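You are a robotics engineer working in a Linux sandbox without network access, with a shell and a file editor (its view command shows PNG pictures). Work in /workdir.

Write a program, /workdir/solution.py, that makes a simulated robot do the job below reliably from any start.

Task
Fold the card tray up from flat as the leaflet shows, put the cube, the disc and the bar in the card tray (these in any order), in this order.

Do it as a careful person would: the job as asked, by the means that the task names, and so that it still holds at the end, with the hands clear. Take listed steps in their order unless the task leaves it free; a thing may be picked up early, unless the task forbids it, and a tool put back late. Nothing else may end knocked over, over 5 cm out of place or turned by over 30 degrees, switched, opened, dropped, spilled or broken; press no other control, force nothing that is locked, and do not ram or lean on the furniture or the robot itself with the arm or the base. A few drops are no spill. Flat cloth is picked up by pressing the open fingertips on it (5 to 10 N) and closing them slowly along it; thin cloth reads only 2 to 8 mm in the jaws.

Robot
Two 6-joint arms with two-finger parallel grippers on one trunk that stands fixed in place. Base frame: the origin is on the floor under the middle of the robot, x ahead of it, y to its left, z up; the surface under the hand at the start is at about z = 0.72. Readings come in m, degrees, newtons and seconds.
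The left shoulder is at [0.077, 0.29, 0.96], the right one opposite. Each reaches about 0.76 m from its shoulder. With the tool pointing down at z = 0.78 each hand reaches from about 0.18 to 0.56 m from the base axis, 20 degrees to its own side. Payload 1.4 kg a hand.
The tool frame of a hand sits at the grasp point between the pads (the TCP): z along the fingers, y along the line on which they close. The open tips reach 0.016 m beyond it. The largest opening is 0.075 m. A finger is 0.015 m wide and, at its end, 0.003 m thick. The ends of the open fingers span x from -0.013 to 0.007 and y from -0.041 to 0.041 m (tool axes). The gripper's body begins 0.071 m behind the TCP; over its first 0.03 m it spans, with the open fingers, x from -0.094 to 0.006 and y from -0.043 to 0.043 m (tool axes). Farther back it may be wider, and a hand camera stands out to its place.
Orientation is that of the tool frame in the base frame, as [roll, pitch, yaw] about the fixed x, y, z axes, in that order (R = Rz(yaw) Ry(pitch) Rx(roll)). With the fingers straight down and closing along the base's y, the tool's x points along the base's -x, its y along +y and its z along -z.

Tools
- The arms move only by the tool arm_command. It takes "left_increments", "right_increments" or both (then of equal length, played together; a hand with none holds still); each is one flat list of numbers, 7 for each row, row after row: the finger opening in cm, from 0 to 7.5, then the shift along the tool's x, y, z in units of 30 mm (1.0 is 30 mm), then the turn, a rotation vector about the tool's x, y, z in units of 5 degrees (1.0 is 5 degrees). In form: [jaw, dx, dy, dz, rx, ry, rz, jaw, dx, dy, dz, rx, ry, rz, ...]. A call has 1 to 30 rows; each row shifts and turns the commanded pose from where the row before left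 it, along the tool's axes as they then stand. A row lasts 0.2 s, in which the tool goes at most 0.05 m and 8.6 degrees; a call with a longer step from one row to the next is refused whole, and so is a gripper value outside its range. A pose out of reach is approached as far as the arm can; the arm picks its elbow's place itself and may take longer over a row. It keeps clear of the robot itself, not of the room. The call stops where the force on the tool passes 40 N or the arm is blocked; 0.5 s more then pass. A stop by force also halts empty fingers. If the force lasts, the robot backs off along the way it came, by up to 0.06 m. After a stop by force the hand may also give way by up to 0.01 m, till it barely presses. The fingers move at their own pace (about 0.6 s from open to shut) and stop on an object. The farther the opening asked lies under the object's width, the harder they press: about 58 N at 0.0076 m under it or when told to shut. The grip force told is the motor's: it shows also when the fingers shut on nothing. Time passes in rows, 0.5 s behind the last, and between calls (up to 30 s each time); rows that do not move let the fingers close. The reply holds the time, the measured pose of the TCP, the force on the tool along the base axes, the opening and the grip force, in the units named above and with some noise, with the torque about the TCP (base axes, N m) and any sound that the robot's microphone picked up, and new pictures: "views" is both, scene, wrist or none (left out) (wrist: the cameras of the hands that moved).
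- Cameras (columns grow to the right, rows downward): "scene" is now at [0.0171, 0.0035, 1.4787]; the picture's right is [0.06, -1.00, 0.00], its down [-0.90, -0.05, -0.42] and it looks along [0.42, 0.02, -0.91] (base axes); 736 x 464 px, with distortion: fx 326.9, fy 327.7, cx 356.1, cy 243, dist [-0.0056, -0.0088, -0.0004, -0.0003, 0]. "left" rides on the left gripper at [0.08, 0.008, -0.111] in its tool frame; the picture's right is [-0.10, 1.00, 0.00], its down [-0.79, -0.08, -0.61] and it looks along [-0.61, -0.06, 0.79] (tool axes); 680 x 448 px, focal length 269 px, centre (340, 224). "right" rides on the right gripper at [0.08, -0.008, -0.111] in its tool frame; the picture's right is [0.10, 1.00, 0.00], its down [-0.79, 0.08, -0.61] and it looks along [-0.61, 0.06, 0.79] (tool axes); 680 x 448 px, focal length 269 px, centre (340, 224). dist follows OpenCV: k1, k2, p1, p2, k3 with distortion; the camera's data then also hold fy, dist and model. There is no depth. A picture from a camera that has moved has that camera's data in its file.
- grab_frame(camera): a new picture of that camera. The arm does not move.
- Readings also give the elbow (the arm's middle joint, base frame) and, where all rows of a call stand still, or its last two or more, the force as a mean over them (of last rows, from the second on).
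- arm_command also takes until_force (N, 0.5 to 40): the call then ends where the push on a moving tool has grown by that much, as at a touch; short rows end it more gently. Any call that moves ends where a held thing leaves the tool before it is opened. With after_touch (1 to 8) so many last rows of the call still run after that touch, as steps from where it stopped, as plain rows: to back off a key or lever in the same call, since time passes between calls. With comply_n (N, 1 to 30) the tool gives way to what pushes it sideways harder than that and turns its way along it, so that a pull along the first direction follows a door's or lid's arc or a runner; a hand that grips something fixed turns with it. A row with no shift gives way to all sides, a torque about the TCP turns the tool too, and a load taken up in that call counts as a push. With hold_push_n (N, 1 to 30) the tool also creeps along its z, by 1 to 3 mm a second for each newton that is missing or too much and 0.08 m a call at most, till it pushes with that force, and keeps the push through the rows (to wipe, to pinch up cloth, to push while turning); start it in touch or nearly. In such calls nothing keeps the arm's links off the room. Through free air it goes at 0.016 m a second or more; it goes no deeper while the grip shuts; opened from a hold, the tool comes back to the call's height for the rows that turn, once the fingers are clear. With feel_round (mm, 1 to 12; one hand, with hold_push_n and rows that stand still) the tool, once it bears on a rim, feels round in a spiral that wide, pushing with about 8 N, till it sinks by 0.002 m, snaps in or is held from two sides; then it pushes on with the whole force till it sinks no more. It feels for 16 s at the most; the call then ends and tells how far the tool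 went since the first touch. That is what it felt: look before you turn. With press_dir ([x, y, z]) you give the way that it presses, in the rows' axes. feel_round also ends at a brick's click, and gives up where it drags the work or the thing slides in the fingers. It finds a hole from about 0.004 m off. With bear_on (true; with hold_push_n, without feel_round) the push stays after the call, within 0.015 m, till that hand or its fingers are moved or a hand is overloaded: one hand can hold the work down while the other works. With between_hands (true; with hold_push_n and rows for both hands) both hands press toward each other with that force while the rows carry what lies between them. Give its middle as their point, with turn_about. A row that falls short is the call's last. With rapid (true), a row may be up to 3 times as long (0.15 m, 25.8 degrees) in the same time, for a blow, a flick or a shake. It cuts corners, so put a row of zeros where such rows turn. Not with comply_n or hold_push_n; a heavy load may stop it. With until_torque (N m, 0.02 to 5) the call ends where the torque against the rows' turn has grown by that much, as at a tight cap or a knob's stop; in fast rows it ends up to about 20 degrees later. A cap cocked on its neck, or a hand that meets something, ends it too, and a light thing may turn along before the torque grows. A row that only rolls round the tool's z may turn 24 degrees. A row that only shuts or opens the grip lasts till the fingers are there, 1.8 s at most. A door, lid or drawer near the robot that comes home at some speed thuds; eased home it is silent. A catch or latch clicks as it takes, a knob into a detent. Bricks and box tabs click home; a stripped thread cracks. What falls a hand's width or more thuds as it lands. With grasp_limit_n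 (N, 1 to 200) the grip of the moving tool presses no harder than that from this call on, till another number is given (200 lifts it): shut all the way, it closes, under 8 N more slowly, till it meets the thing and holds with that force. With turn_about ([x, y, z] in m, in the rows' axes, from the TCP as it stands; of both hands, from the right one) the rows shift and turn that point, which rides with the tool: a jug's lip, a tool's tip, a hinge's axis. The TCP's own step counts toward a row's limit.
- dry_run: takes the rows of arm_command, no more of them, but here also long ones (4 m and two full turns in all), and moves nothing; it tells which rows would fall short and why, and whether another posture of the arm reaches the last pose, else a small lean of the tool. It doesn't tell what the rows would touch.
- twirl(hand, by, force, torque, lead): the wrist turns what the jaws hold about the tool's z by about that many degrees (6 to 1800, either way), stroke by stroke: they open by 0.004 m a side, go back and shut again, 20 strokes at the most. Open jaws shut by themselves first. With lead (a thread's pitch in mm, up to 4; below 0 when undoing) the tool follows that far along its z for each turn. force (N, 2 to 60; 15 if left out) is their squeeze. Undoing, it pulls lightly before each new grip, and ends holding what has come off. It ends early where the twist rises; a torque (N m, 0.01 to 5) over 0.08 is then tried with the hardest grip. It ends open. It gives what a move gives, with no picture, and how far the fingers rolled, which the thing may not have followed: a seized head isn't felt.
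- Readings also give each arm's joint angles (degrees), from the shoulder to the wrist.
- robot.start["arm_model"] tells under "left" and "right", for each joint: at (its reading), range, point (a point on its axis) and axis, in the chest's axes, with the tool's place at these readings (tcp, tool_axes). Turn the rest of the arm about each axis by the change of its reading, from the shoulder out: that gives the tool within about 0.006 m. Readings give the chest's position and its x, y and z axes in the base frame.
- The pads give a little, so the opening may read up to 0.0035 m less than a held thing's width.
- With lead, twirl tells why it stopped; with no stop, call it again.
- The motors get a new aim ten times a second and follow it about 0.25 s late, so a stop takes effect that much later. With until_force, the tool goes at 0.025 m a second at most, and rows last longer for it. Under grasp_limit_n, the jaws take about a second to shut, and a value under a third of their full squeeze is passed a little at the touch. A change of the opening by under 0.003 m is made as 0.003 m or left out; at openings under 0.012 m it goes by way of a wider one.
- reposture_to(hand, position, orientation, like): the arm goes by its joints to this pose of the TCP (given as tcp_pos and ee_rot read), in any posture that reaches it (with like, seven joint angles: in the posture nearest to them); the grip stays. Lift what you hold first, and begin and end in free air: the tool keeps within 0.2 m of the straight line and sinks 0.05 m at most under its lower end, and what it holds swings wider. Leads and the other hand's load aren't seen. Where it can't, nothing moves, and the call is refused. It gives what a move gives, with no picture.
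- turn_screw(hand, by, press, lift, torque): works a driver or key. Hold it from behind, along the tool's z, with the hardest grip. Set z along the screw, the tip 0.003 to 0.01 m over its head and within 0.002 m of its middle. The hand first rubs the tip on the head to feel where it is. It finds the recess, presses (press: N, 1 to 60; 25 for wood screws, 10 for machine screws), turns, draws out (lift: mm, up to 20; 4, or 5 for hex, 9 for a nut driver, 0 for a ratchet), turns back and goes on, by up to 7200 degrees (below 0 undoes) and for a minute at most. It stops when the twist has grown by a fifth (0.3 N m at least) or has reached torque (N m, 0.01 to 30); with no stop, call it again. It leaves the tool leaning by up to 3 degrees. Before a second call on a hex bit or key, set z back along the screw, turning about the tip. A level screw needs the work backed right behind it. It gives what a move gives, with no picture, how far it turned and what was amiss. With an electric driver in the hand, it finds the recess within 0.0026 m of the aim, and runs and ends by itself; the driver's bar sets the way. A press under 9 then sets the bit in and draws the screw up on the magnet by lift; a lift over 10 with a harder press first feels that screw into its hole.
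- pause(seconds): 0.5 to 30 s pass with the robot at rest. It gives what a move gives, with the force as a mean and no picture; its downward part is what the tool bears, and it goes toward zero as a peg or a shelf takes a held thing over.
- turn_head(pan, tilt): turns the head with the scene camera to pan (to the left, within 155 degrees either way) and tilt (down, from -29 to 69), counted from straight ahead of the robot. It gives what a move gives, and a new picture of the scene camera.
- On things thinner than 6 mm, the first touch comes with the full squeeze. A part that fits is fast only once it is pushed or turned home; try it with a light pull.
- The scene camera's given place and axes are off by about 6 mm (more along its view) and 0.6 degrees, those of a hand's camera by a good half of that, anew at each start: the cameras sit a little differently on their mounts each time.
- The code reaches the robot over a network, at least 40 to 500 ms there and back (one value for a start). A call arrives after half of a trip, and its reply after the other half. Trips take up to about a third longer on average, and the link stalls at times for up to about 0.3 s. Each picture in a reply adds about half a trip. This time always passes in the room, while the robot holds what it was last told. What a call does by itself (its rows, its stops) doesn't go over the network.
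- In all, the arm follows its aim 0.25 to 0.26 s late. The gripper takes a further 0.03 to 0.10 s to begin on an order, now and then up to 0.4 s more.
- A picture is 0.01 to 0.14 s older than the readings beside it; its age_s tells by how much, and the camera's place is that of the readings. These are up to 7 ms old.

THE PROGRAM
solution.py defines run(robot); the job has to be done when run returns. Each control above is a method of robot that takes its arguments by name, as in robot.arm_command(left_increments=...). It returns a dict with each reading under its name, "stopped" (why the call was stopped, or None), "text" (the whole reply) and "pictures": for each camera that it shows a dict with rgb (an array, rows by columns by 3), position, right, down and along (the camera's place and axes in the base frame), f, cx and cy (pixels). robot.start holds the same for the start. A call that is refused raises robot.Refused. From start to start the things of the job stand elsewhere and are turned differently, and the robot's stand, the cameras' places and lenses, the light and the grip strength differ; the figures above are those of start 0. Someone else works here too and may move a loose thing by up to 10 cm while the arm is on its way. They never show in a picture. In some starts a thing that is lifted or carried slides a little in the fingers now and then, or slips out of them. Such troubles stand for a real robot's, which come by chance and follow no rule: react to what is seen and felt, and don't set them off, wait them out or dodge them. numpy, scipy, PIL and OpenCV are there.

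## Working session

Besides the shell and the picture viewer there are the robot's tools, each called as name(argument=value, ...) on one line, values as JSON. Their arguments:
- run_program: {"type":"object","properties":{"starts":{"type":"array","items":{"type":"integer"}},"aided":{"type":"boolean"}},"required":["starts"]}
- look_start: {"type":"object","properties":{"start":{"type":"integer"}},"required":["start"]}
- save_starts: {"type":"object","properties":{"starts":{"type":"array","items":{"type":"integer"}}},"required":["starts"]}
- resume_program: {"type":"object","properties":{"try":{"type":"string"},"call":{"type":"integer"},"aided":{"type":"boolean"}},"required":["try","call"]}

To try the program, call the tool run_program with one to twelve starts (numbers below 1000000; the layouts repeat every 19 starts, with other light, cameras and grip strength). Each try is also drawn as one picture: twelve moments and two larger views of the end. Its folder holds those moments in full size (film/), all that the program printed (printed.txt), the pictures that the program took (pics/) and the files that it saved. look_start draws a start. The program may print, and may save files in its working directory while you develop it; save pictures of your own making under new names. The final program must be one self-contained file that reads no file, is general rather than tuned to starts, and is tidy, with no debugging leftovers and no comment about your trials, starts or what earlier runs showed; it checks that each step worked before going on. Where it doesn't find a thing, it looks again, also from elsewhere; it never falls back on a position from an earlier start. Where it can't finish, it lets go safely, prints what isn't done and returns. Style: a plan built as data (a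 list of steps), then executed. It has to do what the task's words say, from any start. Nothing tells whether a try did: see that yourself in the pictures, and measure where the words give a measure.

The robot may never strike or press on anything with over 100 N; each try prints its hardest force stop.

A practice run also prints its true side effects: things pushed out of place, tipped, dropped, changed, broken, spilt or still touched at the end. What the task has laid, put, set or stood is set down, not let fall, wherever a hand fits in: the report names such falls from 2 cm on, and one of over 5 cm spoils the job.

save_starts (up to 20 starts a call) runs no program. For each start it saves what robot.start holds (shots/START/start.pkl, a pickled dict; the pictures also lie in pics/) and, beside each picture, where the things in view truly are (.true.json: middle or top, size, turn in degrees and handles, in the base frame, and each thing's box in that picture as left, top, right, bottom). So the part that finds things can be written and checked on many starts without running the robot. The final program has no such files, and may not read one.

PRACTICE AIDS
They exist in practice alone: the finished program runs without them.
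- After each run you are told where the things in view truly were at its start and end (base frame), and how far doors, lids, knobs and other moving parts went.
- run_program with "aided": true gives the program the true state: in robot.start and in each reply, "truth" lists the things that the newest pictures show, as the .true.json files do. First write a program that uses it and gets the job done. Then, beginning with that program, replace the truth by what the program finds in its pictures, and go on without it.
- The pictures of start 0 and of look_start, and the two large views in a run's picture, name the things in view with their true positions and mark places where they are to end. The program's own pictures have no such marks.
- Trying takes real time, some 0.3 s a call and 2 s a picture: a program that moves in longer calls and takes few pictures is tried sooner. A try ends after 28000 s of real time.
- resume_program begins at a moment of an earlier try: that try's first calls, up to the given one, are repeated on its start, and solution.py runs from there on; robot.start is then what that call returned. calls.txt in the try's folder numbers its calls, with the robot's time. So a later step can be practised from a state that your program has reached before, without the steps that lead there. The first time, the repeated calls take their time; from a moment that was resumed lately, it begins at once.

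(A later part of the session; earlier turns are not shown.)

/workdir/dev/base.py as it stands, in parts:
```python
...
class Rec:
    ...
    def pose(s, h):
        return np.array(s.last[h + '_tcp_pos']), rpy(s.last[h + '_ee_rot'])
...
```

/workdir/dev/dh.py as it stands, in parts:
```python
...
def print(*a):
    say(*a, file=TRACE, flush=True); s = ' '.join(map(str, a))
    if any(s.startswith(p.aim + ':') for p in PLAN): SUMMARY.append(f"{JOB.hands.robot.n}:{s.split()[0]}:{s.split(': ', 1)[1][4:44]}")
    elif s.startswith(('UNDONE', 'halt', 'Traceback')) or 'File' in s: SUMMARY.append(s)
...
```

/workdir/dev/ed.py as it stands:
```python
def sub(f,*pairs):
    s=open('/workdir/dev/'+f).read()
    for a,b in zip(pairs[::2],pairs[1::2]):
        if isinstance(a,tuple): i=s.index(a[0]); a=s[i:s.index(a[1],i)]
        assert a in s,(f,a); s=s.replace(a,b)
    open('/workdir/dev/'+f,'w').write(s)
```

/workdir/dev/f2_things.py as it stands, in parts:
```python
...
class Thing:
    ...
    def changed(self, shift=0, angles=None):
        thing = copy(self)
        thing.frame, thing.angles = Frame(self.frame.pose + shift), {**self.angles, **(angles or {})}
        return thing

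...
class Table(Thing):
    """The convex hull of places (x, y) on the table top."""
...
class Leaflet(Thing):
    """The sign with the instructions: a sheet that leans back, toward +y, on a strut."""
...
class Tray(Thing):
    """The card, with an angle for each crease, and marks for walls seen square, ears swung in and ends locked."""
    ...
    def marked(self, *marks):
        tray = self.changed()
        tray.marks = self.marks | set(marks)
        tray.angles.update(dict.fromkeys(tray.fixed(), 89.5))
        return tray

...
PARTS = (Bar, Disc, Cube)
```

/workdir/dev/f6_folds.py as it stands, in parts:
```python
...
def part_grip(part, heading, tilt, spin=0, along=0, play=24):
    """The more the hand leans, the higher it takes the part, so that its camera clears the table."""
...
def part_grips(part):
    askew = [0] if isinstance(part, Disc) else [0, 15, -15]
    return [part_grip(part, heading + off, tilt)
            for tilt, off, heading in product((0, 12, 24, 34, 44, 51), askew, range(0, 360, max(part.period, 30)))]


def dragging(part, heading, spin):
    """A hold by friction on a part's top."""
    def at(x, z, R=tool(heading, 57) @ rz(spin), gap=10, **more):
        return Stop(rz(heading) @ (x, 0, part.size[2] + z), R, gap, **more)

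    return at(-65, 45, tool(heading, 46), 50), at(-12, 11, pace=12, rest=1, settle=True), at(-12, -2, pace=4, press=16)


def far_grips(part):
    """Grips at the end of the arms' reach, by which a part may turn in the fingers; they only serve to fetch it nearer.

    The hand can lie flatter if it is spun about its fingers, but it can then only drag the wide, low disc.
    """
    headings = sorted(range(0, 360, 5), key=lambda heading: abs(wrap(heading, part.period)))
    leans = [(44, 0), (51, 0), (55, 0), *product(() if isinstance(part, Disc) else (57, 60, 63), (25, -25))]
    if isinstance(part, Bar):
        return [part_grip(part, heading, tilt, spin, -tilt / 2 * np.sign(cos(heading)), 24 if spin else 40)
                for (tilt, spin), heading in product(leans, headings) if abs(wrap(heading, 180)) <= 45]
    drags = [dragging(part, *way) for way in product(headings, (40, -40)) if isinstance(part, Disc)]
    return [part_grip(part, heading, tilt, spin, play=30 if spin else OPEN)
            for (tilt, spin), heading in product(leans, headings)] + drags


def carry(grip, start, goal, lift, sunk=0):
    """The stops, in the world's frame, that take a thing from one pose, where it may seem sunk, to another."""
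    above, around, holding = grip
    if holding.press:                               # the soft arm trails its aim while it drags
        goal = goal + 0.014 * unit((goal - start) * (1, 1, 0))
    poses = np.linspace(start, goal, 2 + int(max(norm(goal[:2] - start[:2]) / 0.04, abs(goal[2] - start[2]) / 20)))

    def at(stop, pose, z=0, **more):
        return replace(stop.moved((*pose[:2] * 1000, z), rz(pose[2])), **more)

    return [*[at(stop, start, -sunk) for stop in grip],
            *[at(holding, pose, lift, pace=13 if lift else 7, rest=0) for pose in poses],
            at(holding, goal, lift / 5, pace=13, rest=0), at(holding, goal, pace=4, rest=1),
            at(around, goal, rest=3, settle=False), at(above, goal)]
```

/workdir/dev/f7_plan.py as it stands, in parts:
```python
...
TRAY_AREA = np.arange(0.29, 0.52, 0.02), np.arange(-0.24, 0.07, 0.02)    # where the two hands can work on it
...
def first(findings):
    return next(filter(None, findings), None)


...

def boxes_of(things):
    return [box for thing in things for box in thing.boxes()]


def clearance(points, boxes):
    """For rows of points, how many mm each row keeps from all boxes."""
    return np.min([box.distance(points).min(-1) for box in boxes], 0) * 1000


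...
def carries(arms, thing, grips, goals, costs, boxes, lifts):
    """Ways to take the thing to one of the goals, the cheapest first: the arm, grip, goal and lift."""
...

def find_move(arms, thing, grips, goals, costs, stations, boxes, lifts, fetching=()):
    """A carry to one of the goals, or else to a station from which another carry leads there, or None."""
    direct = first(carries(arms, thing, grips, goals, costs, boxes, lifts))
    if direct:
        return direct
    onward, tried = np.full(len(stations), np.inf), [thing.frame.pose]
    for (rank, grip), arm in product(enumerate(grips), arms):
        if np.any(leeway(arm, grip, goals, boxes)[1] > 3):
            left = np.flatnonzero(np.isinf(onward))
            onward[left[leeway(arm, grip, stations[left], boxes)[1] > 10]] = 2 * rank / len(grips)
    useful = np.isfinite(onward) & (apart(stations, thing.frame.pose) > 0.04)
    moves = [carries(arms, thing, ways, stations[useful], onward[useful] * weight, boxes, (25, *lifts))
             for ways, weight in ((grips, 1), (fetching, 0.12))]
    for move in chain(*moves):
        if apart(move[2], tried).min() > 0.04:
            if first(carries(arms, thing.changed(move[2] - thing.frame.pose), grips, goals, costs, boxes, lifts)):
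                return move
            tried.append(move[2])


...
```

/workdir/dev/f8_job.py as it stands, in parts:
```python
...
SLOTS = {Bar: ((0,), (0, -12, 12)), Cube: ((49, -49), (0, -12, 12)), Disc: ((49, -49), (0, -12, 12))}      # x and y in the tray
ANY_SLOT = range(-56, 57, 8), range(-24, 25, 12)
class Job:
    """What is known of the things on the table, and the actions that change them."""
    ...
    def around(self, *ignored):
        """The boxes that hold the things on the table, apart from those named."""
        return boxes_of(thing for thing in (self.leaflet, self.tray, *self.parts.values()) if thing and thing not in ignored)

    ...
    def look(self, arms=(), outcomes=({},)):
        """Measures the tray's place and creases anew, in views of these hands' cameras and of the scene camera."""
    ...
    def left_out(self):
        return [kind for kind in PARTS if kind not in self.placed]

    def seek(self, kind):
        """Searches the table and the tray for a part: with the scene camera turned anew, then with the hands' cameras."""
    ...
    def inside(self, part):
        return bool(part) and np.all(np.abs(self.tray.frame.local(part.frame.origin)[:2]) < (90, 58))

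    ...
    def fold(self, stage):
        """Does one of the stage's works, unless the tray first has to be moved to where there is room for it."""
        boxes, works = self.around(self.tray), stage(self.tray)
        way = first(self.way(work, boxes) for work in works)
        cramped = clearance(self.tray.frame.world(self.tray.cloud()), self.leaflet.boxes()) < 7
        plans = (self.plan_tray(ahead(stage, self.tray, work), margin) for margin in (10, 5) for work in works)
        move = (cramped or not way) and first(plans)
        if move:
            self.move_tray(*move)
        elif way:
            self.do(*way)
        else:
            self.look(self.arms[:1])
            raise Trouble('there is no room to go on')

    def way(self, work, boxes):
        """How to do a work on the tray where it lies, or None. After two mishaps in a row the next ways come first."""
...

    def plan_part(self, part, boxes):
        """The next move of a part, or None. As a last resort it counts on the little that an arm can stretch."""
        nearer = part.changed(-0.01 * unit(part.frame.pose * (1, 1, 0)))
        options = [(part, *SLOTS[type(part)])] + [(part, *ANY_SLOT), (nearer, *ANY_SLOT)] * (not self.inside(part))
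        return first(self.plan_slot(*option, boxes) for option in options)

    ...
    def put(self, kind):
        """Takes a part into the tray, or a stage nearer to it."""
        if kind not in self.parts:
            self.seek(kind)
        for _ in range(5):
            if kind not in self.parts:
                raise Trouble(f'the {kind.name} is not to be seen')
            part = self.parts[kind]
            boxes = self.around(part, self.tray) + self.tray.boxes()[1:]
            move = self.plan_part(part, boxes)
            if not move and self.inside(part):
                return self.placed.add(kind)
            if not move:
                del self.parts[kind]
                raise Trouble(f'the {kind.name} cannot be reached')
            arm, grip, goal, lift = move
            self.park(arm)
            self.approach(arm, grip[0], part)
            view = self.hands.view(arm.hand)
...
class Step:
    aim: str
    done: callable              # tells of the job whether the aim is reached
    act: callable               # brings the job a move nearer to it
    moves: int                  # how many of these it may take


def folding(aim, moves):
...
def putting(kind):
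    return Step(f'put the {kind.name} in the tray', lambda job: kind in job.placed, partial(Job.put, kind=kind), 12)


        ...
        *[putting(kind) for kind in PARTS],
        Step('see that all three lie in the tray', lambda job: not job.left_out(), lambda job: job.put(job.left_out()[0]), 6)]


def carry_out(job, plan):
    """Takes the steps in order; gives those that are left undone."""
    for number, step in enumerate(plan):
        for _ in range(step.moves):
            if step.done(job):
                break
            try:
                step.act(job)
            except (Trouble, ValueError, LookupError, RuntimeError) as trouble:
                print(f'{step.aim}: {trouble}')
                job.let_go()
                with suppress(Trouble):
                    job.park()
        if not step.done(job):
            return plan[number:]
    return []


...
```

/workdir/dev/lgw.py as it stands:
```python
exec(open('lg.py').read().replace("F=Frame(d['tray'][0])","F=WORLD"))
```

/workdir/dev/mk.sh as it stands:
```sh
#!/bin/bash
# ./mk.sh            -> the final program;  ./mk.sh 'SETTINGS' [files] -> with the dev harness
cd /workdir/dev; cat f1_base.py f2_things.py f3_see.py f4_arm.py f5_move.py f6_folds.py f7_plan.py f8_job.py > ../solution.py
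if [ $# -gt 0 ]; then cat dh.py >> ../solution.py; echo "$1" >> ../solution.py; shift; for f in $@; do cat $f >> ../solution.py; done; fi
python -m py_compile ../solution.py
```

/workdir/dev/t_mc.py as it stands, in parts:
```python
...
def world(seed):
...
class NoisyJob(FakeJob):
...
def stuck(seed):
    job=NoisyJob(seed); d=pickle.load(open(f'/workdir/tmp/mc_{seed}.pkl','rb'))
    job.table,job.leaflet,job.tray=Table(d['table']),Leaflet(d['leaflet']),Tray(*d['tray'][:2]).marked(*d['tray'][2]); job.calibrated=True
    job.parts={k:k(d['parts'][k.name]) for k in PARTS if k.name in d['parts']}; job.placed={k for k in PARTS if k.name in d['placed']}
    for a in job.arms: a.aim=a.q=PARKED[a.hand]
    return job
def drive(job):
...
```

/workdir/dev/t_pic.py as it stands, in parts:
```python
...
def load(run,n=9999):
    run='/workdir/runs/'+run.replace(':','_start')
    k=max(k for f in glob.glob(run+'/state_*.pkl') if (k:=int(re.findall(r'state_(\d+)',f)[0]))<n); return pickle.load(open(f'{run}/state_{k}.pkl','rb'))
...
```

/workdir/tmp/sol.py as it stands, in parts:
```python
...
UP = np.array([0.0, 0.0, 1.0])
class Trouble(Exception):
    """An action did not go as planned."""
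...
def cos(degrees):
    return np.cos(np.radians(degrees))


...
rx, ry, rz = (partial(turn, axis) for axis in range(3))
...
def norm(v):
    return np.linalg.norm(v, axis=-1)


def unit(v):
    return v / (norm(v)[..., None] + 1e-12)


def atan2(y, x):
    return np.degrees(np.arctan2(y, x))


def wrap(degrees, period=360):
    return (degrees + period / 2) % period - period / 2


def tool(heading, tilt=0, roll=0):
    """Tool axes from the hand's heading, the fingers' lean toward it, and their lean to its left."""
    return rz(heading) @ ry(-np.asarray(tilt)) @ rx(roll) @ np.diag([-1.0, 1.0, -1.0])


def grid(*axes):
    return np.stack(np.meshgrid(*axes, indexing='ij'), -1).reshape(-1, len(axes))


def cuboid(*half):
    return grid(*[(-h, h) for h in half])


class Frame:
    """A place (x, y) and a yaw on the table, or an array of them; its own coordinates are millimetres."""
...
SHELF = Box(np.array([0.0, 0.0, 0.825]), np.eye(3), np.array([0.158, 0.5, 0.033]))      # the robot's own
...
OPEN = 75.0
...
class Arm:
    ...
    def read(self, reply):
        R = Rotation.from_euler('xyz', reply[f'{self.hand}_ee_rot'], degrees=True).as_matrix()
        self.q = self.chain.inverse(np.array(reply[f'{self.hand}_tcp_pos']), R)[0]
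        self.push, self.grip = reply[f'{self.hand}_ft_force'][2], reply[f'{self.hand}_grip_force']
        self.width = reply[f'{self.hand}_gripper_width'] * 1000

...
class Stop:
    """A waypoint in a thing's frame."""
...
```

```bash
cd /workdir/dev; python - <<'E'
s=open('f8_job.py').read()
a=s.index('    def plan_part(self, part, boxes):'); b=s.index('            if not move and self.inside(part):')
s=s[:a]+'''    def stations(self, part, boxes):
        """The free places on the table that a part may be taken to."""
        places = part.frame.pose + grid(*[np.arange(-0.24, 0.25, 0.03)] * 2, np.arange(-90, 91, 30))
        points = Frame(places).world(part.cloud())
        return places[(self.table.inside(points).min(1) > 20) & (clearance(points, boxes) > 40) & (not self.inside(part))]

    def plan_aside(self, part, boxes):
        """A move of the part away from where the tray is worked on, or None."""
        places = self.stations(part, boxes)
        gains = off_centre(places) - off_centre(part.frame.pose)
        goals = (gains > 0.06) & (self.table.inside(places) > 60)
        return first(carries(self.arms, part, part_grips(part), places[goals], -6 * gains[goals], boxes, (25, 68)))

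    def plan_slot(self, part, xs, ys, boxes):
        """A move of the part to one of these places in the tray, or from the table to where it is better reached, or None."""
        cloud = part.cloud()
        spots = grid(xs, ys, [yaw for yaw in range(0, 360, 15) if np.abs(cloud @ rz(yaw)[0]).max() < 24])
        goals = self.tray.frame.world(spots) * (1, 1, 0) + (spots + self.tray.frame.yaw) * UP
        fits, costs = clearance(Frame(goals).world(cloud), boxes) > 9, np.abs(spots[:, 1]) / 60
        return find_move(self.arms, part, part_grips(part), goals[fits], costs[fits], self.stations(part, boxes), boxes, (68,),
                         far_grips(part))

    def plan_put(self, part, boxes):
        """The part's next move toward the tray, or None. As a last resort it counts on the little that an arm can stretch."""
        nearer = part.changed(-0.01 * unit(part.frame.pose * (1, 1, 0)))
        options = [(part, *SLOTS[type(part)])] + [(part, *ANY_SLOT), (nearer, *ANY_SLOT)] * (not self.inside(part))
        return first(self.plan_slot(*option, boxes) for option in options)

    def move_part(self, kind, planner=plan_put):
        """Takes a part into the tray or a stage nearer to it, or to where another planner says."""
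        if kind not in self.parts:
            self.seek(kind)
        for _ in range(5):
            if kind not in self.parts:
                raise Trouble(f'the {kind.name} is not to be seen')
            part = self.parts[kind]
            boxes = self.around(part, self.tray) + self.tray.boxes()[1:]
            move = planner(self, part, boxes)
'''+s[b:]
s=s.replace("partial(Job.put, kind=kind)","partial(Job.move_part, kind=kind)")
s=s.replace("""        Step('see that all three lie in the tray', lambda job: not job.left_out(), lambda job: job.put(job.left_out()[0]), 6)]""",
"""        Step('see that all three lie in the tray', lambda job: not job.left_out(),
             lambda job: job.move_part(job.left_out()[0]), 6)]""")
s=s.replace('''        """Does one of the stage's works, unless the tray first has to be moved to where there is room for it."""''',
'''        """Does one of the stage's works, unless the tray or a part first has to be moved to make room for it."""''')
s=s.replace('''        else:
            self.look(self.arms[:1])
            raise Trouble('there is no room to go on')
''','''        else:
            self.make_room()

    def make_room(self):
        for part in sorted(self.parts.values(), key=lambda part: off_centre(part.frame.pose)):
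            if self.plan_aside(part, self.around(part)):
                return self.move_part(type(part), Job.plan_aside)
        self.look(self.arms[:1])
        raise Trouble('there is no room to go on')
''')
open('f8_job.py','w').write(s)
from ed import sub
sub('f7_plan.py','''def boxes_of(things):''','''def off_centre(poses):
    return norm(poses[..., :2] - [axis.mean() for axis in TRAY_AREA])


def boxes_of(things):''')
E
cat > t_106c.py <<'E'
exec(open('/workdir/dev/t_mc.py').read().split("if __name__")[0])
d=pickle.load(open('/workdir/runs/090_start106/state_348.pkl','rb'))
for seed in range(int(sys.argv[1]),int(sys.argv[2])):
    job=NoisyJob(11); job.seed=999; job.rng=np.random.default_rng(seed)
    for a,v in zip(job.hands.arms,d['arms']): a.__dict__.update(v)
    job.table,job.tray,job.leaflet=Table(d['table']),Tray(*d['tray']).marked(*d['marks']),Leaflet(d['leaflet']); job.calibrated=True
    job.parts={k:k(d['parts'][k.name]) for k in PARTS}; print({k.name:p.frame.pose for k,p in job.parts.items()})
    mp=job.move_part
    def move_part(kind,*a): mp(kind,*a); job.story.append(f'({kind.name} {job.parts[kind].frame.pose})')
    job.move_part=move_part
    t=time.time(); print(drive(job),' '.join(job.story),time.time()-t)
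E
OMP_NUM_THREADS=1 python t_106c.py 0 2
```

```text
{'bar': array([ 0.473,  0.182, 13.063]), 'disc': array([0.669, 0.109, 3.043]), 'cube': array([ 0.508,  0.072, 56.   ])}
None l:part0 (cube [ 0.568  0.222 56.   ]) [r 0.37,-0.06,-127] [r 0.41,0.00,-138] [l 0.35,-0.04,72] l:e+-90 l:o+31 l:o+90 r:o-31 [l 0.39,-0.04,71] r:o-90 l:part1 l:part1 l:part2 l:part3 214.1200795173645
{'bar': array([ 0.473,  0.182, 13.063]), 'disc': array([0.669, 0.109, 3.043]), 'cube': array([ 0.508,  0.072, 56.   ])}
None l:part0 (cube [ 0.568  0.222 56.   ]) [r 0.37,-0.06,-127] [l 0.35,-0.04,73] l:e+-90 l:o+31 l:o+90 r:o-31 [l 0.39,-0.04,73] r:o-90 l:part1 l:part1 l:part2 l:part3 163.89159774780273
```

```bash
cd /workdir/dev; python - <<'E'
from ed import sub
sub('f8_job.py',
'''    moves: int                  # how many of these it may take
''','''    moves: int                  # how many of these it may take
    needed: bool = True         # the later steps cannot be done without it
''',
'''partial(Job.move_part, kind=kind), 12)''','''partial(Job.move_part, kind=kind), 12, False)''',
'''    """Takes the steps in order; gives those that are left undone."""''','''    """Takes the steps in order, as far as it can; gives those that are left undone."""''',
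'''        if not step.done(job):
            return plan[number:]
    return []
''','''        if step.needed and not step.done(job):
            return plan[number:]
    return [step for step in plan if not step.done(job)]
''')
E
awk 'length>130' f[1-8]_*.py; ./mk.sh 'RESUME="090_start106/state_348.pkl"; FIRST=4'
```

```text
(no output)
```

resume_program(try="090_start106", call=348, aided=true)

```text
start 106: the program ran to its end; ended at 1740 s after 228 calls; force stops 0; side effects: none; picture: runs/095_start106/film.png
truly, at the start (base frame, m): card tray middle [0.292, -0.041, 0.721], turned -131.0 degrees; cube middle [0.522, 0.078, 0.736], turned 147.0 degrees; card tray inside top [0.295, -0.044, 0.723], turned -131.0 degrees; disc middle [0.678, 0.117, 0.73], turned 105.0 degrees; bar middle [0.479, 0.189, 0.729], turned -76.0 degrees; card tray right outer wall middle [0.209, -0.135, 0.721], turned to 0.0 degrees (shut 90.0, open 0.0); card tray front wall middle [0.226, 0.017, 0.721], turned to 0.0 degrees (shut 90.0, open 0.0); card tray back wall middle [0.358, -0.1, 0.721], turned to 0.0 degrees (shut 90.0, open 0.0); card tray right front ear middle [0.146, -0.075, 0.721], turned to 0.0 degrees (shut 90.0, open 0.0); card tray right wall top middle [0.19, -0.157, 0.721], turned to 0.0 degrees (shut 90.0, open 0.0); card tray left front ear middle [0.308, 0.108, 0.721], turned to 0.0 degrees (shut 90.0, open 0.0); card tray right back ear middle [0.276, -0.19, 0.721], turned to 0.0 degrees (shut 90.0, open 0.0); card tray right inner wall middle [0.17, -0.179, 0.721], turned to 0.0 degrees (shut 90.0, open 0.0); card tray left outer wall middle [0.375, 0.053, 0.721], turned to 0.0 degrees (shut 90.0, open 0.0); card tray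 left wall top middle [0.394, 0.075, 0.721], turned to 0.0 degrees (shut 90.0, open 0.0); card tray left inner wall middle [0.414, 0.097, 0.721], turned to 0.0 degrees (shut 90.0, open 0.0)
truly, at the end (base frame, m): card tray middle [0.374, -0.02, 0.721], turned 82.0 degrees; cube middle [0.366, -0.067, 0.739], turned 172.0 degrees; card tray inside top [0.37, -0.019, 0.723], turned 82.0 degrees; disc middle [0.397, 0.026, 0.733], turned 94.0 degrees; bar middle [0.374, -0.022, 0.732], turned -84.0 degrees; black hose plug middle [0.174, -0.518, 0.727], turned 45.0 degrees; black air hose middle [0.076, -0.421, 0.724]; red hose plug middle [0.148, -0.558, 0.727], turned 45.0 degrees; red air hose middle [0.043, -0.453, 0.724]; card tray right wall top middle [0.388, 0.075, 0.774], turned to 92.3 degrees (shut 90.0, open 0.0); card tray right outer wall middle [0.389, 0.078, 0.748], turned to 89.5 degrees (shut 90.0, open 0.0); card tray right inner wall middle [0.388, 0.071, 0.748], turned to 86.9 degrees (shut 90.0, open 0.0); yellow hose plug middle [0.115, -0.591, 0.727], turned 45.0 degrees; yellow air hose middle [0.01, -0.486, 0.724]; card tray left wall top middle [0.36, -0.114, 0.774], turned to 92.4 degrees (shut 90.0, open 0.0); card tray left back ear middle [0.327, -0.109, 0.746], turned to 89.5 degrees (shut 90.0, open 0.0)
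truly, parts that move: card tray right outer wall turns from 90 (shut) to 0 (open) degrees: 0 at the start, -2 to 90.5 on the way, 89.5 at the end; card tray front wall turns from 90 (shut) to 0 (open) degrees: 0 at the start, 0 to 145.1 on the way, 89.3 at the end; card tray back wall turns from 90 (shut) to 0 (open) degrees: 0 at the start, 0 to 145.4 on the way, 90.7 at the end; card tray right front ear turns from 90 (shut) to 0 (open) degrees: 0 at the start, -19.7 to 151.2 on the way, 89.5 at the end; card tray right wall top turns from 90 (shut) to 0 (open) degrees: 0 at the start, -0.4 to 93.9 on the way, 92.3 at the end; card tray left front ear turns from 90 (shut) to 0 (open) degrees: 0 at the start, -19.7 to 152.1 on the way, 89.5 at the end; card tray right back ear turns from 90 (shut) to 0 (open) degrees: 0 at the start, -20.7 to 151.4 on the way, 89.5 at the end; card tray right inner wall turns from 90 (shut) to 0 (open) degrees: 0 at the start, -0.1 to 110.7 on the way, 86.9 at the end
539:put:left arm was held up: stopped in row 6 ( | UNDONE [] clicks {('locked', 1): 2, ('locked', -1): 2} calls 576 t 1740
```

```bash
cd /workdir/dev; cut -c1-210 ../runs/095_start106/trace.txt | head -40; python lgw.py 095 528 541 | cut -c1-150
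```

```text
358 t1099 swing l8@350 l4@354 q1.00 (0.331,-0.120,-108) err [-4.7 -1.6] -0 w- 92/86 
369 t1137 swing r9@360 q0.98 (0.350,-0.061,-108) err [-5.1 -3.2] -0 w- 86/86 
379 t1192 swing l8@371 l4@375 q1.00 (0.351,-0.060,-108) err [-4.5 -2.2] -0 w- 91/86 
389 t1222 swing r9@381 q1.00 (0.350,-0.019,-109) err [-4.6 -3.5] -1 w- 86/86 
404 t1265 swing l16@391 q0.96 (0.367,-0.021,81) err [-4.2 -0.9] 0 
424 t1346 swing r2@406 l13@410 q1.00 (0.366,-0.022,81) err [-4.9 -2.5] 0 e+- 90/90 
436 t1378 roll l12@426 q0.81 (0.365,-0.025,81) err [-5.2 -4. ] 0 o+ 31/29 
   [447] heard: click, click
473 t1467 roll r2@438 l41@442 q0.99 (0.366,-0.022,81) err [-5.  -2.5] -0 w- 90/88 e-+ 90/87 o+ 90/90 t+ 90/92 i+ 90/87 
484 t1502 roll r12@475 q1.00 (0.367,-0.023,80) err [-4.6 -3.9] -1 w+ 90/91 o- 31/29 
   [498] heard: click, click
512 t1580 roll l2@486 r41@493 q1.00 (0.370,-0.023,81) err [-4.3 -3.1] -1 o- 90/90 t- 90/92 i- 90/87 
526 t1613 put l13@514 l4@522 q1.00 (0.369,-0.023,81) err [-4.5 -2.8] -1 disc [-9.6 -6.9]-7 cube [-13.5  -9.1]-3 bar* [-3.5 -2.9]0
   [533] stopped in row 6 (left hand): the held thing left the tool; the commanded pose is now the measured one
539 t1644 put l8@528 q1.00 (0.370,-0.023,81) err [-4.5 -2.7] -1 cube [-13.2  -8.1]-0 bar* [-4.5 -3. ]0 disc [-10.   -7.1]4
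put the disc in the tray: the left arm was held up: stopped in row 6 (left hand): the held thing left the tool; the commanded pose is now the measured one
549 t1674 put l8@541 l4@545 q1.00 (0.369,-0.023,81) err [-4.5 -2.8] -1 cube [-13.5  -9.1]-0 bar* [-4.5 -3. ]0 disc [-7.6 -5.7]2
562 t1705 put l9@551 l4@558 q1.00 (0.370,-0.023,81) err [-4.5 -2.8] -1 cube [-13.5  -9.1]-0 bar* [-4.4 -3.2]0 disc* [-2.9 -2.2]2
576 t1740 put l13@564 l4@572 q1.00 (0.369,-0.023,81) err [-4.5 -2.7] -1 bar* [-4.5 -3.4]0 disc* [-3.  -2.1]2 cube* [-8.  -2.1]4
UNDONE [] clicks {('locked', 1): 2, ('locked', -1): 2}
529 l 9 tip [677.9 113.2   2.2] h-7 t43 r0 F [-6.9  2.2  3.1] jaw 69/69.0 g0  
530 l 3 tip [676.8 113.3  -1.3] h-7 t44 r0 F [ 6.6 -3.2  2. ] jaw 69/69.0 g0  
531 l 3 tip [679.2 112.1   0.3] h-8 t44 r0 F [-0.6 -0.2  0.5] jaw 69/69.0 g0  
532 l 6 tip [679.1 112.    0.3] h-8 t44 r0 F [1.2 0.1 1. ] jaw 0/44.6 g51  
533 l 15 tip [654.  110.1  28.8] h-8 t44 r-0 F [ 1.6  0.1 -1.3] jaw 0/0.0 g38  stopped in row 6 (left hand): the held thing left the tool; the command
534 l 5 tip [654.  110.2  28.7] h-8 t44 r-0 F [ 0.3 -0.6  0.4] jaw 30/29.9 g0  
535 l 9 tip [583.9 119.8 101.1] h-8 t44 r0 F [ 6.  -2.7 -2.7] jaw 30/29.9 g0  
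536 r 5 tip [ 214.7 -371.8  237.5] h-25 t13 r0 F [ 0.  -0.5  0.2] jaw 75/74.5 g0  
537 r 6 tip [ 214.2 -372.8  237. ] h-24 t12 r0 F [0.2 0.3 2.1] jaw 75/74.5 g0  
538 l 18 tip [227.1 261.6 238.9] h-8 t12 r-4 F [ 1.2 -0.4  1.2] jaw 75/75.0 g0  
540 l 19 tip [665.2 107.8  69.9] h-10 t44 r-0 F [-9.8  3.8  1.7] jaw 69/69.0 g0  
```

```bash
cd /workdir/dev; export OMP_NUM_THREADS=1; (python t_mc.py '[202,207,220,225,227,231,245,246,]' > ../tmp/mcB0.txt 2>&1 &) ; timeout 570 python t_mc.py '[258,259,270,273,276,292,295,]' > ../tmp/mcB1.txt 2>&1; sleep 45; cat ../tmp/mcB?.txt | sed -E 's/\|.*(o[+-]90)/| /' | cut -c1-200
```

```text
202 ok 35s moves 2 |  l:part0 l:part1 r:part1 r:part2 l:part3
207 ok 47s moves 2 |  l:part0 l:part1 l:part2 l:part2 l:part3
220 ok 45s moves 2 |  l:part1 l:part1 l:part2 l:part2 l:part3
225 ok 30s moves 2 |  l:part1 l:part2 r:part2 r:part3
227 ok 41s moves 2 |  l:part1 l:part2 l:part2 l:part3
231 ok 34s moves 2 |  l:part0 r:part1 l:part2 l:part2 l:part3
245 ok 27s moves 1 |  l:part1 l:part1 l:part2 l:part3
246 ok 46s moves 2 |  l:part0 l:part1 l:part2 l:part2 l:part2 r:part3
258 ok 40s moves 2 |  l:part1 r:part1 r:part2 l:part2 l:part3
259 ok 46s moves 2 |  l:part0 l:part1 l:part1 r:part2 l:part3
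270 ok 38s moves 2 |  l:part1 r:part1 r:part2 l:part3
273 ok 31s moves 1 |  l:part0 l:part1 r:part1 r:part2 l:part3
276 ok 38s moves 2 |  l:part1 r:part2 r:part2 r:part3
292 UNDONE put the bar in the tray 33s moves 2 |  <the bar cannot be reached>
295 ok 41s moves 2 |  l:part1 l:part2 r:part2 r:part3
```

```bash
cd /workdir/dev; export OMP_NUM_THREADS=1; cat > t_s.py <<'E'
exec(open('/workdir/dev/t_mc.py').read().split("if __name__")[0])
job=stuck(int(sys.argv[1]))
for k,p in job.parts.items(): print(k.name,p.frame.pose,[round(float(norm(p.frame.pose[:2]-a.chain.foot[:2])),3) for a in job.arms],[round(float(wrap(p.frame.yaw-atan2(*(p.frame.origin-a.chain.foot)[1::-1]),180))) for a in job.arms])
im=np.full((900,900,3),255,np.uint8); px=lambda P:np.stack([450-P[...,1]*800,850-P[...,0]*800],-1).astype(np.int32)
cv2.polylines(im,[px(job.table.points())],True,(255,0,0))
for b in job.around()+[SHELF]: cv2.polylines(im,[cv2.convexHull(px(b.centre+cuboid(*b.half)@b.axes.T))],True,(0,0,0))
cv2.imwrite('o1.png',cv2.resize(im[50:800,100:900],None,fx=0.6,fy=0.6,interpolation=cv2.INTER_AREA))
E
python t_s.py 292
```

```text
bar [   0.757    0.093 -298.985] [0.8, 0.727] [32, 78]
disc [   0.66    -0.017 -160.13 ] [0.663, 0.679] [-5, 48]
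cube [ 0.64   0.267 35.044] [0.812, 0.581] [-9, 38]
```

View /workdir/dev/o1.png

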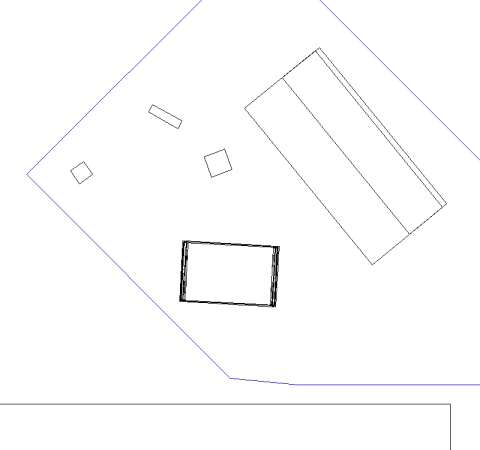

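```bash
cd /workdir/dev; python - <<'E'
s=open('f6_folds.py').read()
a=s.index('def dragging('); b=s.index('def carry(')
s=s[:a]+'''def dragging(part, heading, spin):
    """A hold by friction on a part's top."""
    def at(x, z, R=tool(heading, 57) @ rz(spin), gap=10, **more):
        return Stop(rz(heading) @ (x - part.size[1] / 4, 0, part.size[2] + z), R, gap, **more)

    return at(-53, 45, tool(heading, 46), 50), at(0, 11, pace=12, rest=1, settle=True), at(0, -2, pace=4, press=16)


def far_grips(part):
    """Grips at the end of the arms' reach, by which a part may turn in the fingers; they only serve to fetch it nearer.

    The hand can lie flatter if it is spun about its fingers, but then they do not fit around the wide, low disc.
    """
    headings = sorted(range(0, 360, 5), key=lambda heading: abs(wrap(heading, part.period)))
    ways = product([(44, 0), (51, 0), (55, 0), *product(() if isinstance(part, Disc) else (57, 60, 63), (25, -25))], headings)
    if isinstance(part, Bar):
        return [part_grip(part, heading, tilt, spin, -tilt / 2 * np.sign(cos(heading)), 24 if spin else 40)
                for (tilt, spin), heading in ways if abs(wrap(heading, 180)) <= 45]
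    return [part_grip(part, heading, tilt, spin, play=30 if spin else OPEN) for (tilt, spin), heading in ways]


def drags(part):
    return [dragging(part, heading, spin) for heading, spin in product(range(0, 360, 10), (40, -40))]


'''+s[b:]
open('f6_folds.py','w').write(s)
from ed import sub
sub('f7_plan.py',
'''    moves = [carries(arms, thing, ways, stations[useful], onward[useful] * weight, boxes, (25, *lifts))
             for ways, weight in ((grips, 1), (fetching, 0.12))]
''','''    moves = [carries(arms, thing, ways, stations[useful], onward[useful] * (1 if ways is grips else 0.12), boxes, (25, *lifts))
             for ways in (grips, *fetching)]
''',
'''def find_move(arms, thing, grips, goals, costs, stations, boxes, lifts, fetching=()):
    """A carry to one of the goals, or else to a station from which another carry leads there, or None."""''',
'''def find_move(arms, thing, grips, goals, costs, stations, boxes, lifts, fetching=()):
    """A carry to one of the goals, or else to a station from which another carry leads there, or None.

    If none of the grips reaches the thing, lists of less sure ones may fetch it to a station nearby.
    """''')
sub('f8_job.py','''                         far_grips(part))''','''                         (far_grips(part), drags(part)))''')
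E
awk 'length>130' f[1-8]_*.py; export OMP_NUM_THREADS=1; python t_mc.py '[292,246,]' | sed -E 's/\|.*(o[+-]90)/| /' | cut -c1-200
(python t_mc.py 300 380 2 > ../tmp/mcC0.txt 2>&1 &) ; (python t_mc.py 301 380 2 > ../tmp/mcC1.txt 2>&1 &)
```

```text
292 ok 36s moves 2 |  l:part0 l:part1 l:part1 l:part2 l:part3
246 ok 46s moves 2 |  l:part0 l:part1 l:part2 l:part2 l:part2 r:part3
```

```bash
cd /workdir/dev; python - <<'E'
from ed import sub
sub('f8_job.py',
'''    def stations(self, part, boxes):''','''    def stations(self, part):''',
'''        points = Frame(places).world(part.cloud())
''','''        points, boxes = Frame(places).world(part.cloud()), self.around(self.parts[type(part)])
''',
'''        places = self.stations(part, boxes)''','''        places = self.stations(part)''',
'''costs[fits], self.stations(part, boxes), boxes, (68,),''','''costs[fits], self.stations(part), boxes, (68,),''')
E
sleep 560; cat ../tmp/mcC?.txt | cut -d'|' -f1 | tr '\n' ';'
```

```text
300 ok 40s moves 3 ;302 ok 31s moves 2 ;304 ok 30s moves 1 ;306 ok 40s moves 4 ;308 ok 39s moves 3 ;310 ok 23s moves 2 ;312 ok 44s moves 2 ;314 ok 27s moves 1 ;316 ok 37s moves 2 ;318 ok 36s moves 4 ;320 ok 38s moves 3 ;322 ok 32s moves 2 ;324 ok 24s moves 2 ;326 ok 24s moves 2 ;328 ok 49s moves 3 ;330 ok 35s moves 3 ;332 ok 21s moves 2 ;301 ok 27s moves 3 ;303 ok 37s moves 2 ;305 ok 36s moves 2 ;307 ok 42s moves 2 ;309 ok 29s moves 2 ;311 ok 33s moves 2 ;313 ok 26s moves 1 ;315 ok 41s moves 1 ;317 ok 37s moves 2 ;319 ok 34s moves 3 ;321 ok 33s moves 2 ;323 ok 34s moves 2 ;325 ok 29s moves 2 ;327 ok 28s moves 2 ;329 ok 29s moves 3 ;331 ok 25s moves 1 ;333 ok 22s moves 1 ;335 ok 22s moves 1 ;
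```

```bash
sleep 575
```

```text
(no output)
```

```bash
sleep 420; cd /workdir/dev; cat ../tmp/mcC?.txt | wc -l; cat ../tmp/mcC?.txt | grep -v '^[0-9]* ok' | cut -c1-400; cat ../tmp/mcC?.txt | grep -c '<'; pgrep -f t_mc.py
```

```text
80
0
```

```bash
cd /workdir/dev; ./mk.sh; cp ../solution.py bak/solution_096.py; wc ../solution.py; grep -c "harness\|pickle\|open(" ../solution.py
```

```text
 1819 11734 92780 ../solution.py
0
```

run_program(starts=[114,115,116,117,118,119,120,121,122,123,124,125])

```text
start 114: the program ran to its end; ended at 2435 s after 798 calls; force stops 2, the hardest at 64 N; side effects: none; picture: runs/096_start114/film.png
truly, at the start (base frame, m): card tray middle [0.326, -0.109, 0.721], turned -165.0 degrees; cube middle [0.438, 0.164, 0.736], turned 66.0 degrees; card tray inside top [0.327, -0.113, 0.723], turned -165.0 degrees; disc middle [0.531, 0.146, 0.73], turned 163.0 degrees; bar middle [0.557, 0.08, 0.729], turned 145.0 degrees; card tray right outer wall middle [0.205, -0.141, 0.721], turned to 0.0 degrees (shut 90.0, open 0.0); card tray front wall middle [0.303, -0.024, 0.721], turned to 0.0 degrees (shut 90.0, open 0.0); card tray right front ear middle [0.185, -0.057, 0.721], turned to 0.0 degrees (shut 90.0, open 0.0); card tray right wall top middle [0.176, -0.149, 0.721], turned to 0.0 degrees (shut 90.0, open 0.0); card tray right inner wall middle [0.148, -0.157, 0.721], turned to 0.0 degrees (shut 90.0, open 0.0); card tray right back ear middle [0.23, -0.224, 0.721], turned to 0.0 degrees (shut 90.0, open 0.0); card tray back wall middle [0.348, -0.194, 0.721], turned to 0.0 degrees (shut 90.0, open 0.0); card tray left front ear middle [0.421, 0.006, 0.721], turned to 0.0 degrees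 (shut 90.0, open 0.0); card tray left outer wall middle [0.446, -0.077, 0.721], turned to 0.0 degrees (shut 90.0, open 0.0); card tray left wall top middle [0.475, -0.069, 0.721], turned to 0.0 degrees (shut 90.0, open 0.0); card tray left back ear middle [0.466, -0.162, 0.721], turned to 0.0 degrees (shut 90.0, open 0.0)
truly, at the end (base frame, m): card tray middle [0.423, -0.13, 0.721], turned -115.0 degrees; cube middle [0.438, 0.164, 0.736], turned 66.0 degrees; card tray inside top [0.427, -0.131, 0.723], turned -115.0 degrees; disc middle [0.531, 0.146, 0.73], turned 163.0 degrees; bar middle [0.557, 0.08, 0.729], turned 145.0 degrees; black hose plug middle [0.174, -0.518, 0.727], turned 45.0 degrees; card tray right inner wall middle [0.345, -0.297, 0.724], turned to 1.2 degrees (shut 90.0, open 0.0); black air hose middle [0.076, -0.421, 0.724]; card tray right front ear middle [0.316, -0.214, 0.747], turned to -0.7 degrees (shut 90.0, open 0.0); card tray right wall top middle [0.358, -0.27, 0.722], turned to 3.3 degrees (shut 90.0, open 0.0); red hose plug middle [0.148, -0.558, 0.727], turned 45.0 degrees; red air hose middle [0.043, -0.453, 0.724]; card tray right outer wall middle [0.37, -0.243, 0.722], turned to 0.3 degrees (shut 90.0, open 0.0); card tray right back ear middle [0.415, -0.23, 0.747], turned to 90.1 degrees (shut 90.0, open 0.0); yellow hose plug middle [0.115, -0.591, 0.727], turned 45.0 degrees; yellow air hose middle [0.01, -0.486, 0.724]
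truly, parts that move: card tray right outer wall turns from 90 (shut) to 0 (open) degrees: 0 at the start, -0.1 to 1.4 on the way, 0.3 at the end; card tray front wall turns from 90 (shut) to 0 (open) degrees: 0 at the start, 0 to 139.8 on the way, 90.5 at the end; card tray right front ear turns from 90 (shut) to 0 (open) degrees: 0 at the start, -6.9 to 0.1 on the way, -0.7 at the end; card tray right wall top turns from 90 (shut) to 0 (open) degrees: 0 at the start, 0 to 3.5 on the way, 3.3 at the end; card tray right inner wall turns from 90 (shut) to 0 (open) degrees: 0 at the start, -0.1 to 1.4 on the way, 1.2 at the end; card tray right back ear turns from 90 (shut) to 0 (open) degrees: 0 at the start, -16.8 to 151.9 on the way, 90.1 at the end; card tray back wall turns from 90 (shut) to 0 (open) degrees: 0 at the start, 0 to 143.9 on the way, 88.7 at the end; card tray left front ear turns from 90 (shut) to 0 (open) degrees: 0 at the start, -6.9 to 152.3 on the way, 89.5 at the end
swing the ears in: the right arm was held up: stopped in row 21 (right hand): the held thing left the tool; the commanded pose is now the measured one
swing the ears in: the right hand does not hold what it should
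swing the ears in: the right hand does not hold what it should
swing the ears in: the right hand does not hold what it should
swing the ears in: the right arm was held up: stopped in row 8 (right hand): the force on the tool passed its limit at 47 N (the readings are from after the stop); the commanded pose is now the measured one
swing the ears in: the right arm was held up: stopped in row 8 (right hand): the force on the tool passed its limit at 64 N (the readings are from after the stop); the commanded pose is now the measured one
Not done: roll the ends over and lock their tabs; put the bar in the tray; put the disc in the tray; put the cube in the tray; see that all three lie in the tray

start 115: the program ran to its end; ended at 1724 s after 609 calls; force stops 2, the hardest at 40 N; side effects: none; picture: runs/096_start115/film.png
truly, at the start (base frame, m): card tray middle [0.28, -0.202, 0.721], turned -126.0 degrees; cube middle [0.539, -0.014, 0.736], turned -85.0 degrees; card tray inside top [0.283, -0.204, 0.723], turned -126.0 degrees; disc middle [0.577, 0.087, 0.73], turned 7.0 degrees; bar middle [0.469, 0.1, 0.729], turned -22.0 degrees; card tray left front ear middle [0.282, -0.052, 0.721], turned to 0.0 degrees (shut 90.0, open 0.0); card tray front wall middle [0.209, -0.15, 0.721], turned to 0.0 degrees (shut 90.0, open 0.0); card tray back wall middle [0.352, -0.254, 0.721], turned to 0.0 degrees (shut 90.0, open 0.0); card tray left outer wall middle [0.354, -0.101, 0.721], turned to 0.0 degrees (shut 90.0, open 0.0); card tray left wall top middle [0.371, -0.076, 0.721], turned to 0.0 degrees (shut 90.0, open 0.0); card tray left back ear middle [0.422, -0.154, 0.721], turned to 0.0 degrees (shut 90.0, open 0.0); card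 tray right outer wall middle [0.207, -0.303, 0.721], turned to 0.0 degrees (shut 90.0, open 0.0); card tray left inner wall middle [0.388, -0.053, 0.721], turned to 0.0 degrees (shut 90.0, open 0.0); card tray right front ear middle [0.138, -0.25, 0.721], turned to 0.0 degrees (shut 90.0, open 0.0); card tray right back ear middle [0.279, -0.352, 0.721], turned to 0.0 degrees (shut 90.0, open 0.0); card tray right wall top middle [0.189, -0.327, 0.721], turned to 0.0 degrees (shut 90.0, open 0.0)
truly, at the end (base frame, m): card tray middle [0.366, -0.04, 0.721], turned -84.0 degrees; cube middle [0.367, -0.087, 0.739], turned -100.0 degrees; card tray inside top [0.37, -0.039, 0.723], turned -84.0 degrees; disc middle [0.372, 0.012, 0.733], turned 11.0 degrees; bar middle [0.367, -0.04, 0.732], turned -84.0 degrees; card tray left wall top middle [0.356, 0.055, 0.774], turned to 92.5 degrees (shut 90.0, open 0.0); black air hose middle [0.04, -0.456, 0.724]; black hose plug middle [0.139, -0.553, 0.727], turned 45.0 degrees; card tray left outer wall middle [0.355, 0.058, 0.748], turned to 89.5 degrees (shut 90.0, open 0.0); card tray right wall top middle [0.377, -0.134, 0.774], turned to 92.3 degrees (shut 90.0, open 0.0); card tray left inner wall middle [0.356, 0.051, 0.748], turned to 86.7 degrees (shut 90.0, open 0.0); card tray left back ear middle [0.39, 0.059, 0.747], turned to 89.5 degrees (shut 90.0, open 0.0); red air hose middle [0.008, -0.489, 0.724]; card tray right outer wall middle [0.377, -0.138, 0.748], turned to 89.5 degrees (shut 90.0, open 0.0); red hose plug middle [0.113, -0.594, 0.727], turned 45.0 degrees; card tray right inner wall middle [0.376, -0.131, 0.748], turned to 86.9 degrees (shut 90.0, open 0.0)
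truly, parts that move: card tray left front ear turns from 90 (shut) to 0 (open) degrees: 0 at the start, -20.5 to 151.1 on the way, 89.5 at the end; card tray front wall turns from 90 (shut) to 0 (open) degrees: 0 at the start, 0 to 145.4 on the way, 90.6 at the end; card tray back wall turns from 90 (shut) to 0 (open) degrees: 0 at the start, 0 to 146.2 on the way, 89.4 at the end; card tray left outer wall turns from 90 (shut) to 0 (open) degrees: 0 at the start, -0.1 to 90.5 on the way, 89.5 at the end; card tray left wall top turns from 90 (shut) to 0 (open) degrees: 0 at the start, 0 to 93.9 on the way, 92.5 at the end; card tray left back ear turns from 90 (shut) to 0 (open) degrees: 0 at the start, -22.7 to 151.9 on the way, 89.5 at the end; card tray right outer wall turns from 90 (shut) to 0 (open) degrees: 0 at the start, -0.4 to 90.5 on the way, 89.5 at the end; card tray left inner wall turns from 90 (shut) to 0 (open) degrees: 0 at the start, -0.1 to 109.1 on the way, 86.7 at the end
stand the long walls up: the right arm was held up: stopped in row 1 (right hand): the force on the tool passed its limit at 40 N (the readings are from after the stop); the commanded pose is now the measured one
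put the disc in the tray: the disc is not to be seen
put the cube in the tray: the tray is not where it was
The tray is folded and holds the three parts.

start 116: the program ran to its end; ended at 1420 s after 488 calls; force stops 0; side effects: none; picture: runs/096_start116/film.png
truly, at the start (base frame, m): card tray middle [0.429, -0.195, 0.721], turned -111.0 degrees; cube middle [0.526, 0.097, 0.736], turned -98.0 degrees; card tray inside top [0.433, -0.196, 0.723], turned -111.0 degrees; disc middle [0.707, 0.041, 0.73], turned -138.0 degrees; bar middle [0.657, 0.102, 0.729], turned -77.0 degrees; card tray front wall middle [0.347, -0.164, 0.721], turned to 0.0 degrees (shut 90.0, open 0.0); card tray left front ear middle [0.392, -0.05, 0.721], turned to 0.0 degrees (shut 90.0, open 0.0); card tray right front ear middle [0.305, -0.278, 0.721], turned to 0.0 degrees (shut 90.0, open 0.0); card tray left outer wall middle [0.474, -0.078, 0.721], turned to 0.0 degrees (shut 90.0, open 0.0); card tray right outer wall middle [0.385, -0.312, 0.721], turned to 0.0 degrees (shut 90.0, open 0.0); card tray left inner wall middle [0.495, -0.023, 0.721], turned to 0.0 degrees (shut 90.0, open 0.0); card tray left wall top middle [0.484, -0.05, 0.721], turned to 0.0 degrees (shut 90.0, open 0.0); card tray right wall top middle [0.374, -0.34, 0.721], turned to 0.0 degrees (shut 90.0, open 0.0); card tray back wall middle [0.512, -0.226, 0.721], turned to 0.0 degrees (shut 90.0, open 0.0); card tray right inner wall middle [0.364, -0.367, 0.721], turned to 0.0 degrees (shut 90.0, open 0.0); card tray left back ear middle [0.554, -0.112, 0.721], turned to 0.0 degrees (shut 90.0, open 0.0)
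truly, at the end (base frame, m): card tray middle [0.381, -0.122, 0.721], turned 86.0 degrees; cube middle [0.376, -0.163, 0.739], turned -94.0 degrees; card tray inside top [0.378, -0.122, 0.723], turned 86.0 degrees; disc middle [0.392, -0.075, 0.733], turned -140.0 degrees; bar middle [0.384, -0.124, 0.732], turned -95.0 degrees; black air hose middle [0.147, -0.421, 0.724]; red air hose middle [0.114, -0.453, 0.724]; black hose plug middle [0.245, -0.518, 0.727], turned 45.0 degrees; card tray left wall top middle [0.374, -0.217, 0.774], turned to 92.5 degrees (shut 90.0, open 0.0); card tray left back ear middle [0.34, -0.214, 0.747], turned to 89.5 degrees (shut 90.0, open 0.0); black hose plug middle [0.049, -0.322, 0.727], turned -135.0 degrees; yellow air hose middle [0.081, -0.486, 0.724]; red hose plug middle [0.219, -0.558, 0.727], turned 45.0 degrees; card tray left outer wall middle [0.374, -0.22, 0.748], turned to 89.5 degrees (shut 90.0, open 0.0); card tray left inner wall middle [0.375, -0.213, 0.748], turned to 86.8 degrees (shut 90.0, open 0.0); red hose plug middle [0.009, -0.348, 0.727], turned -135.0 degrees
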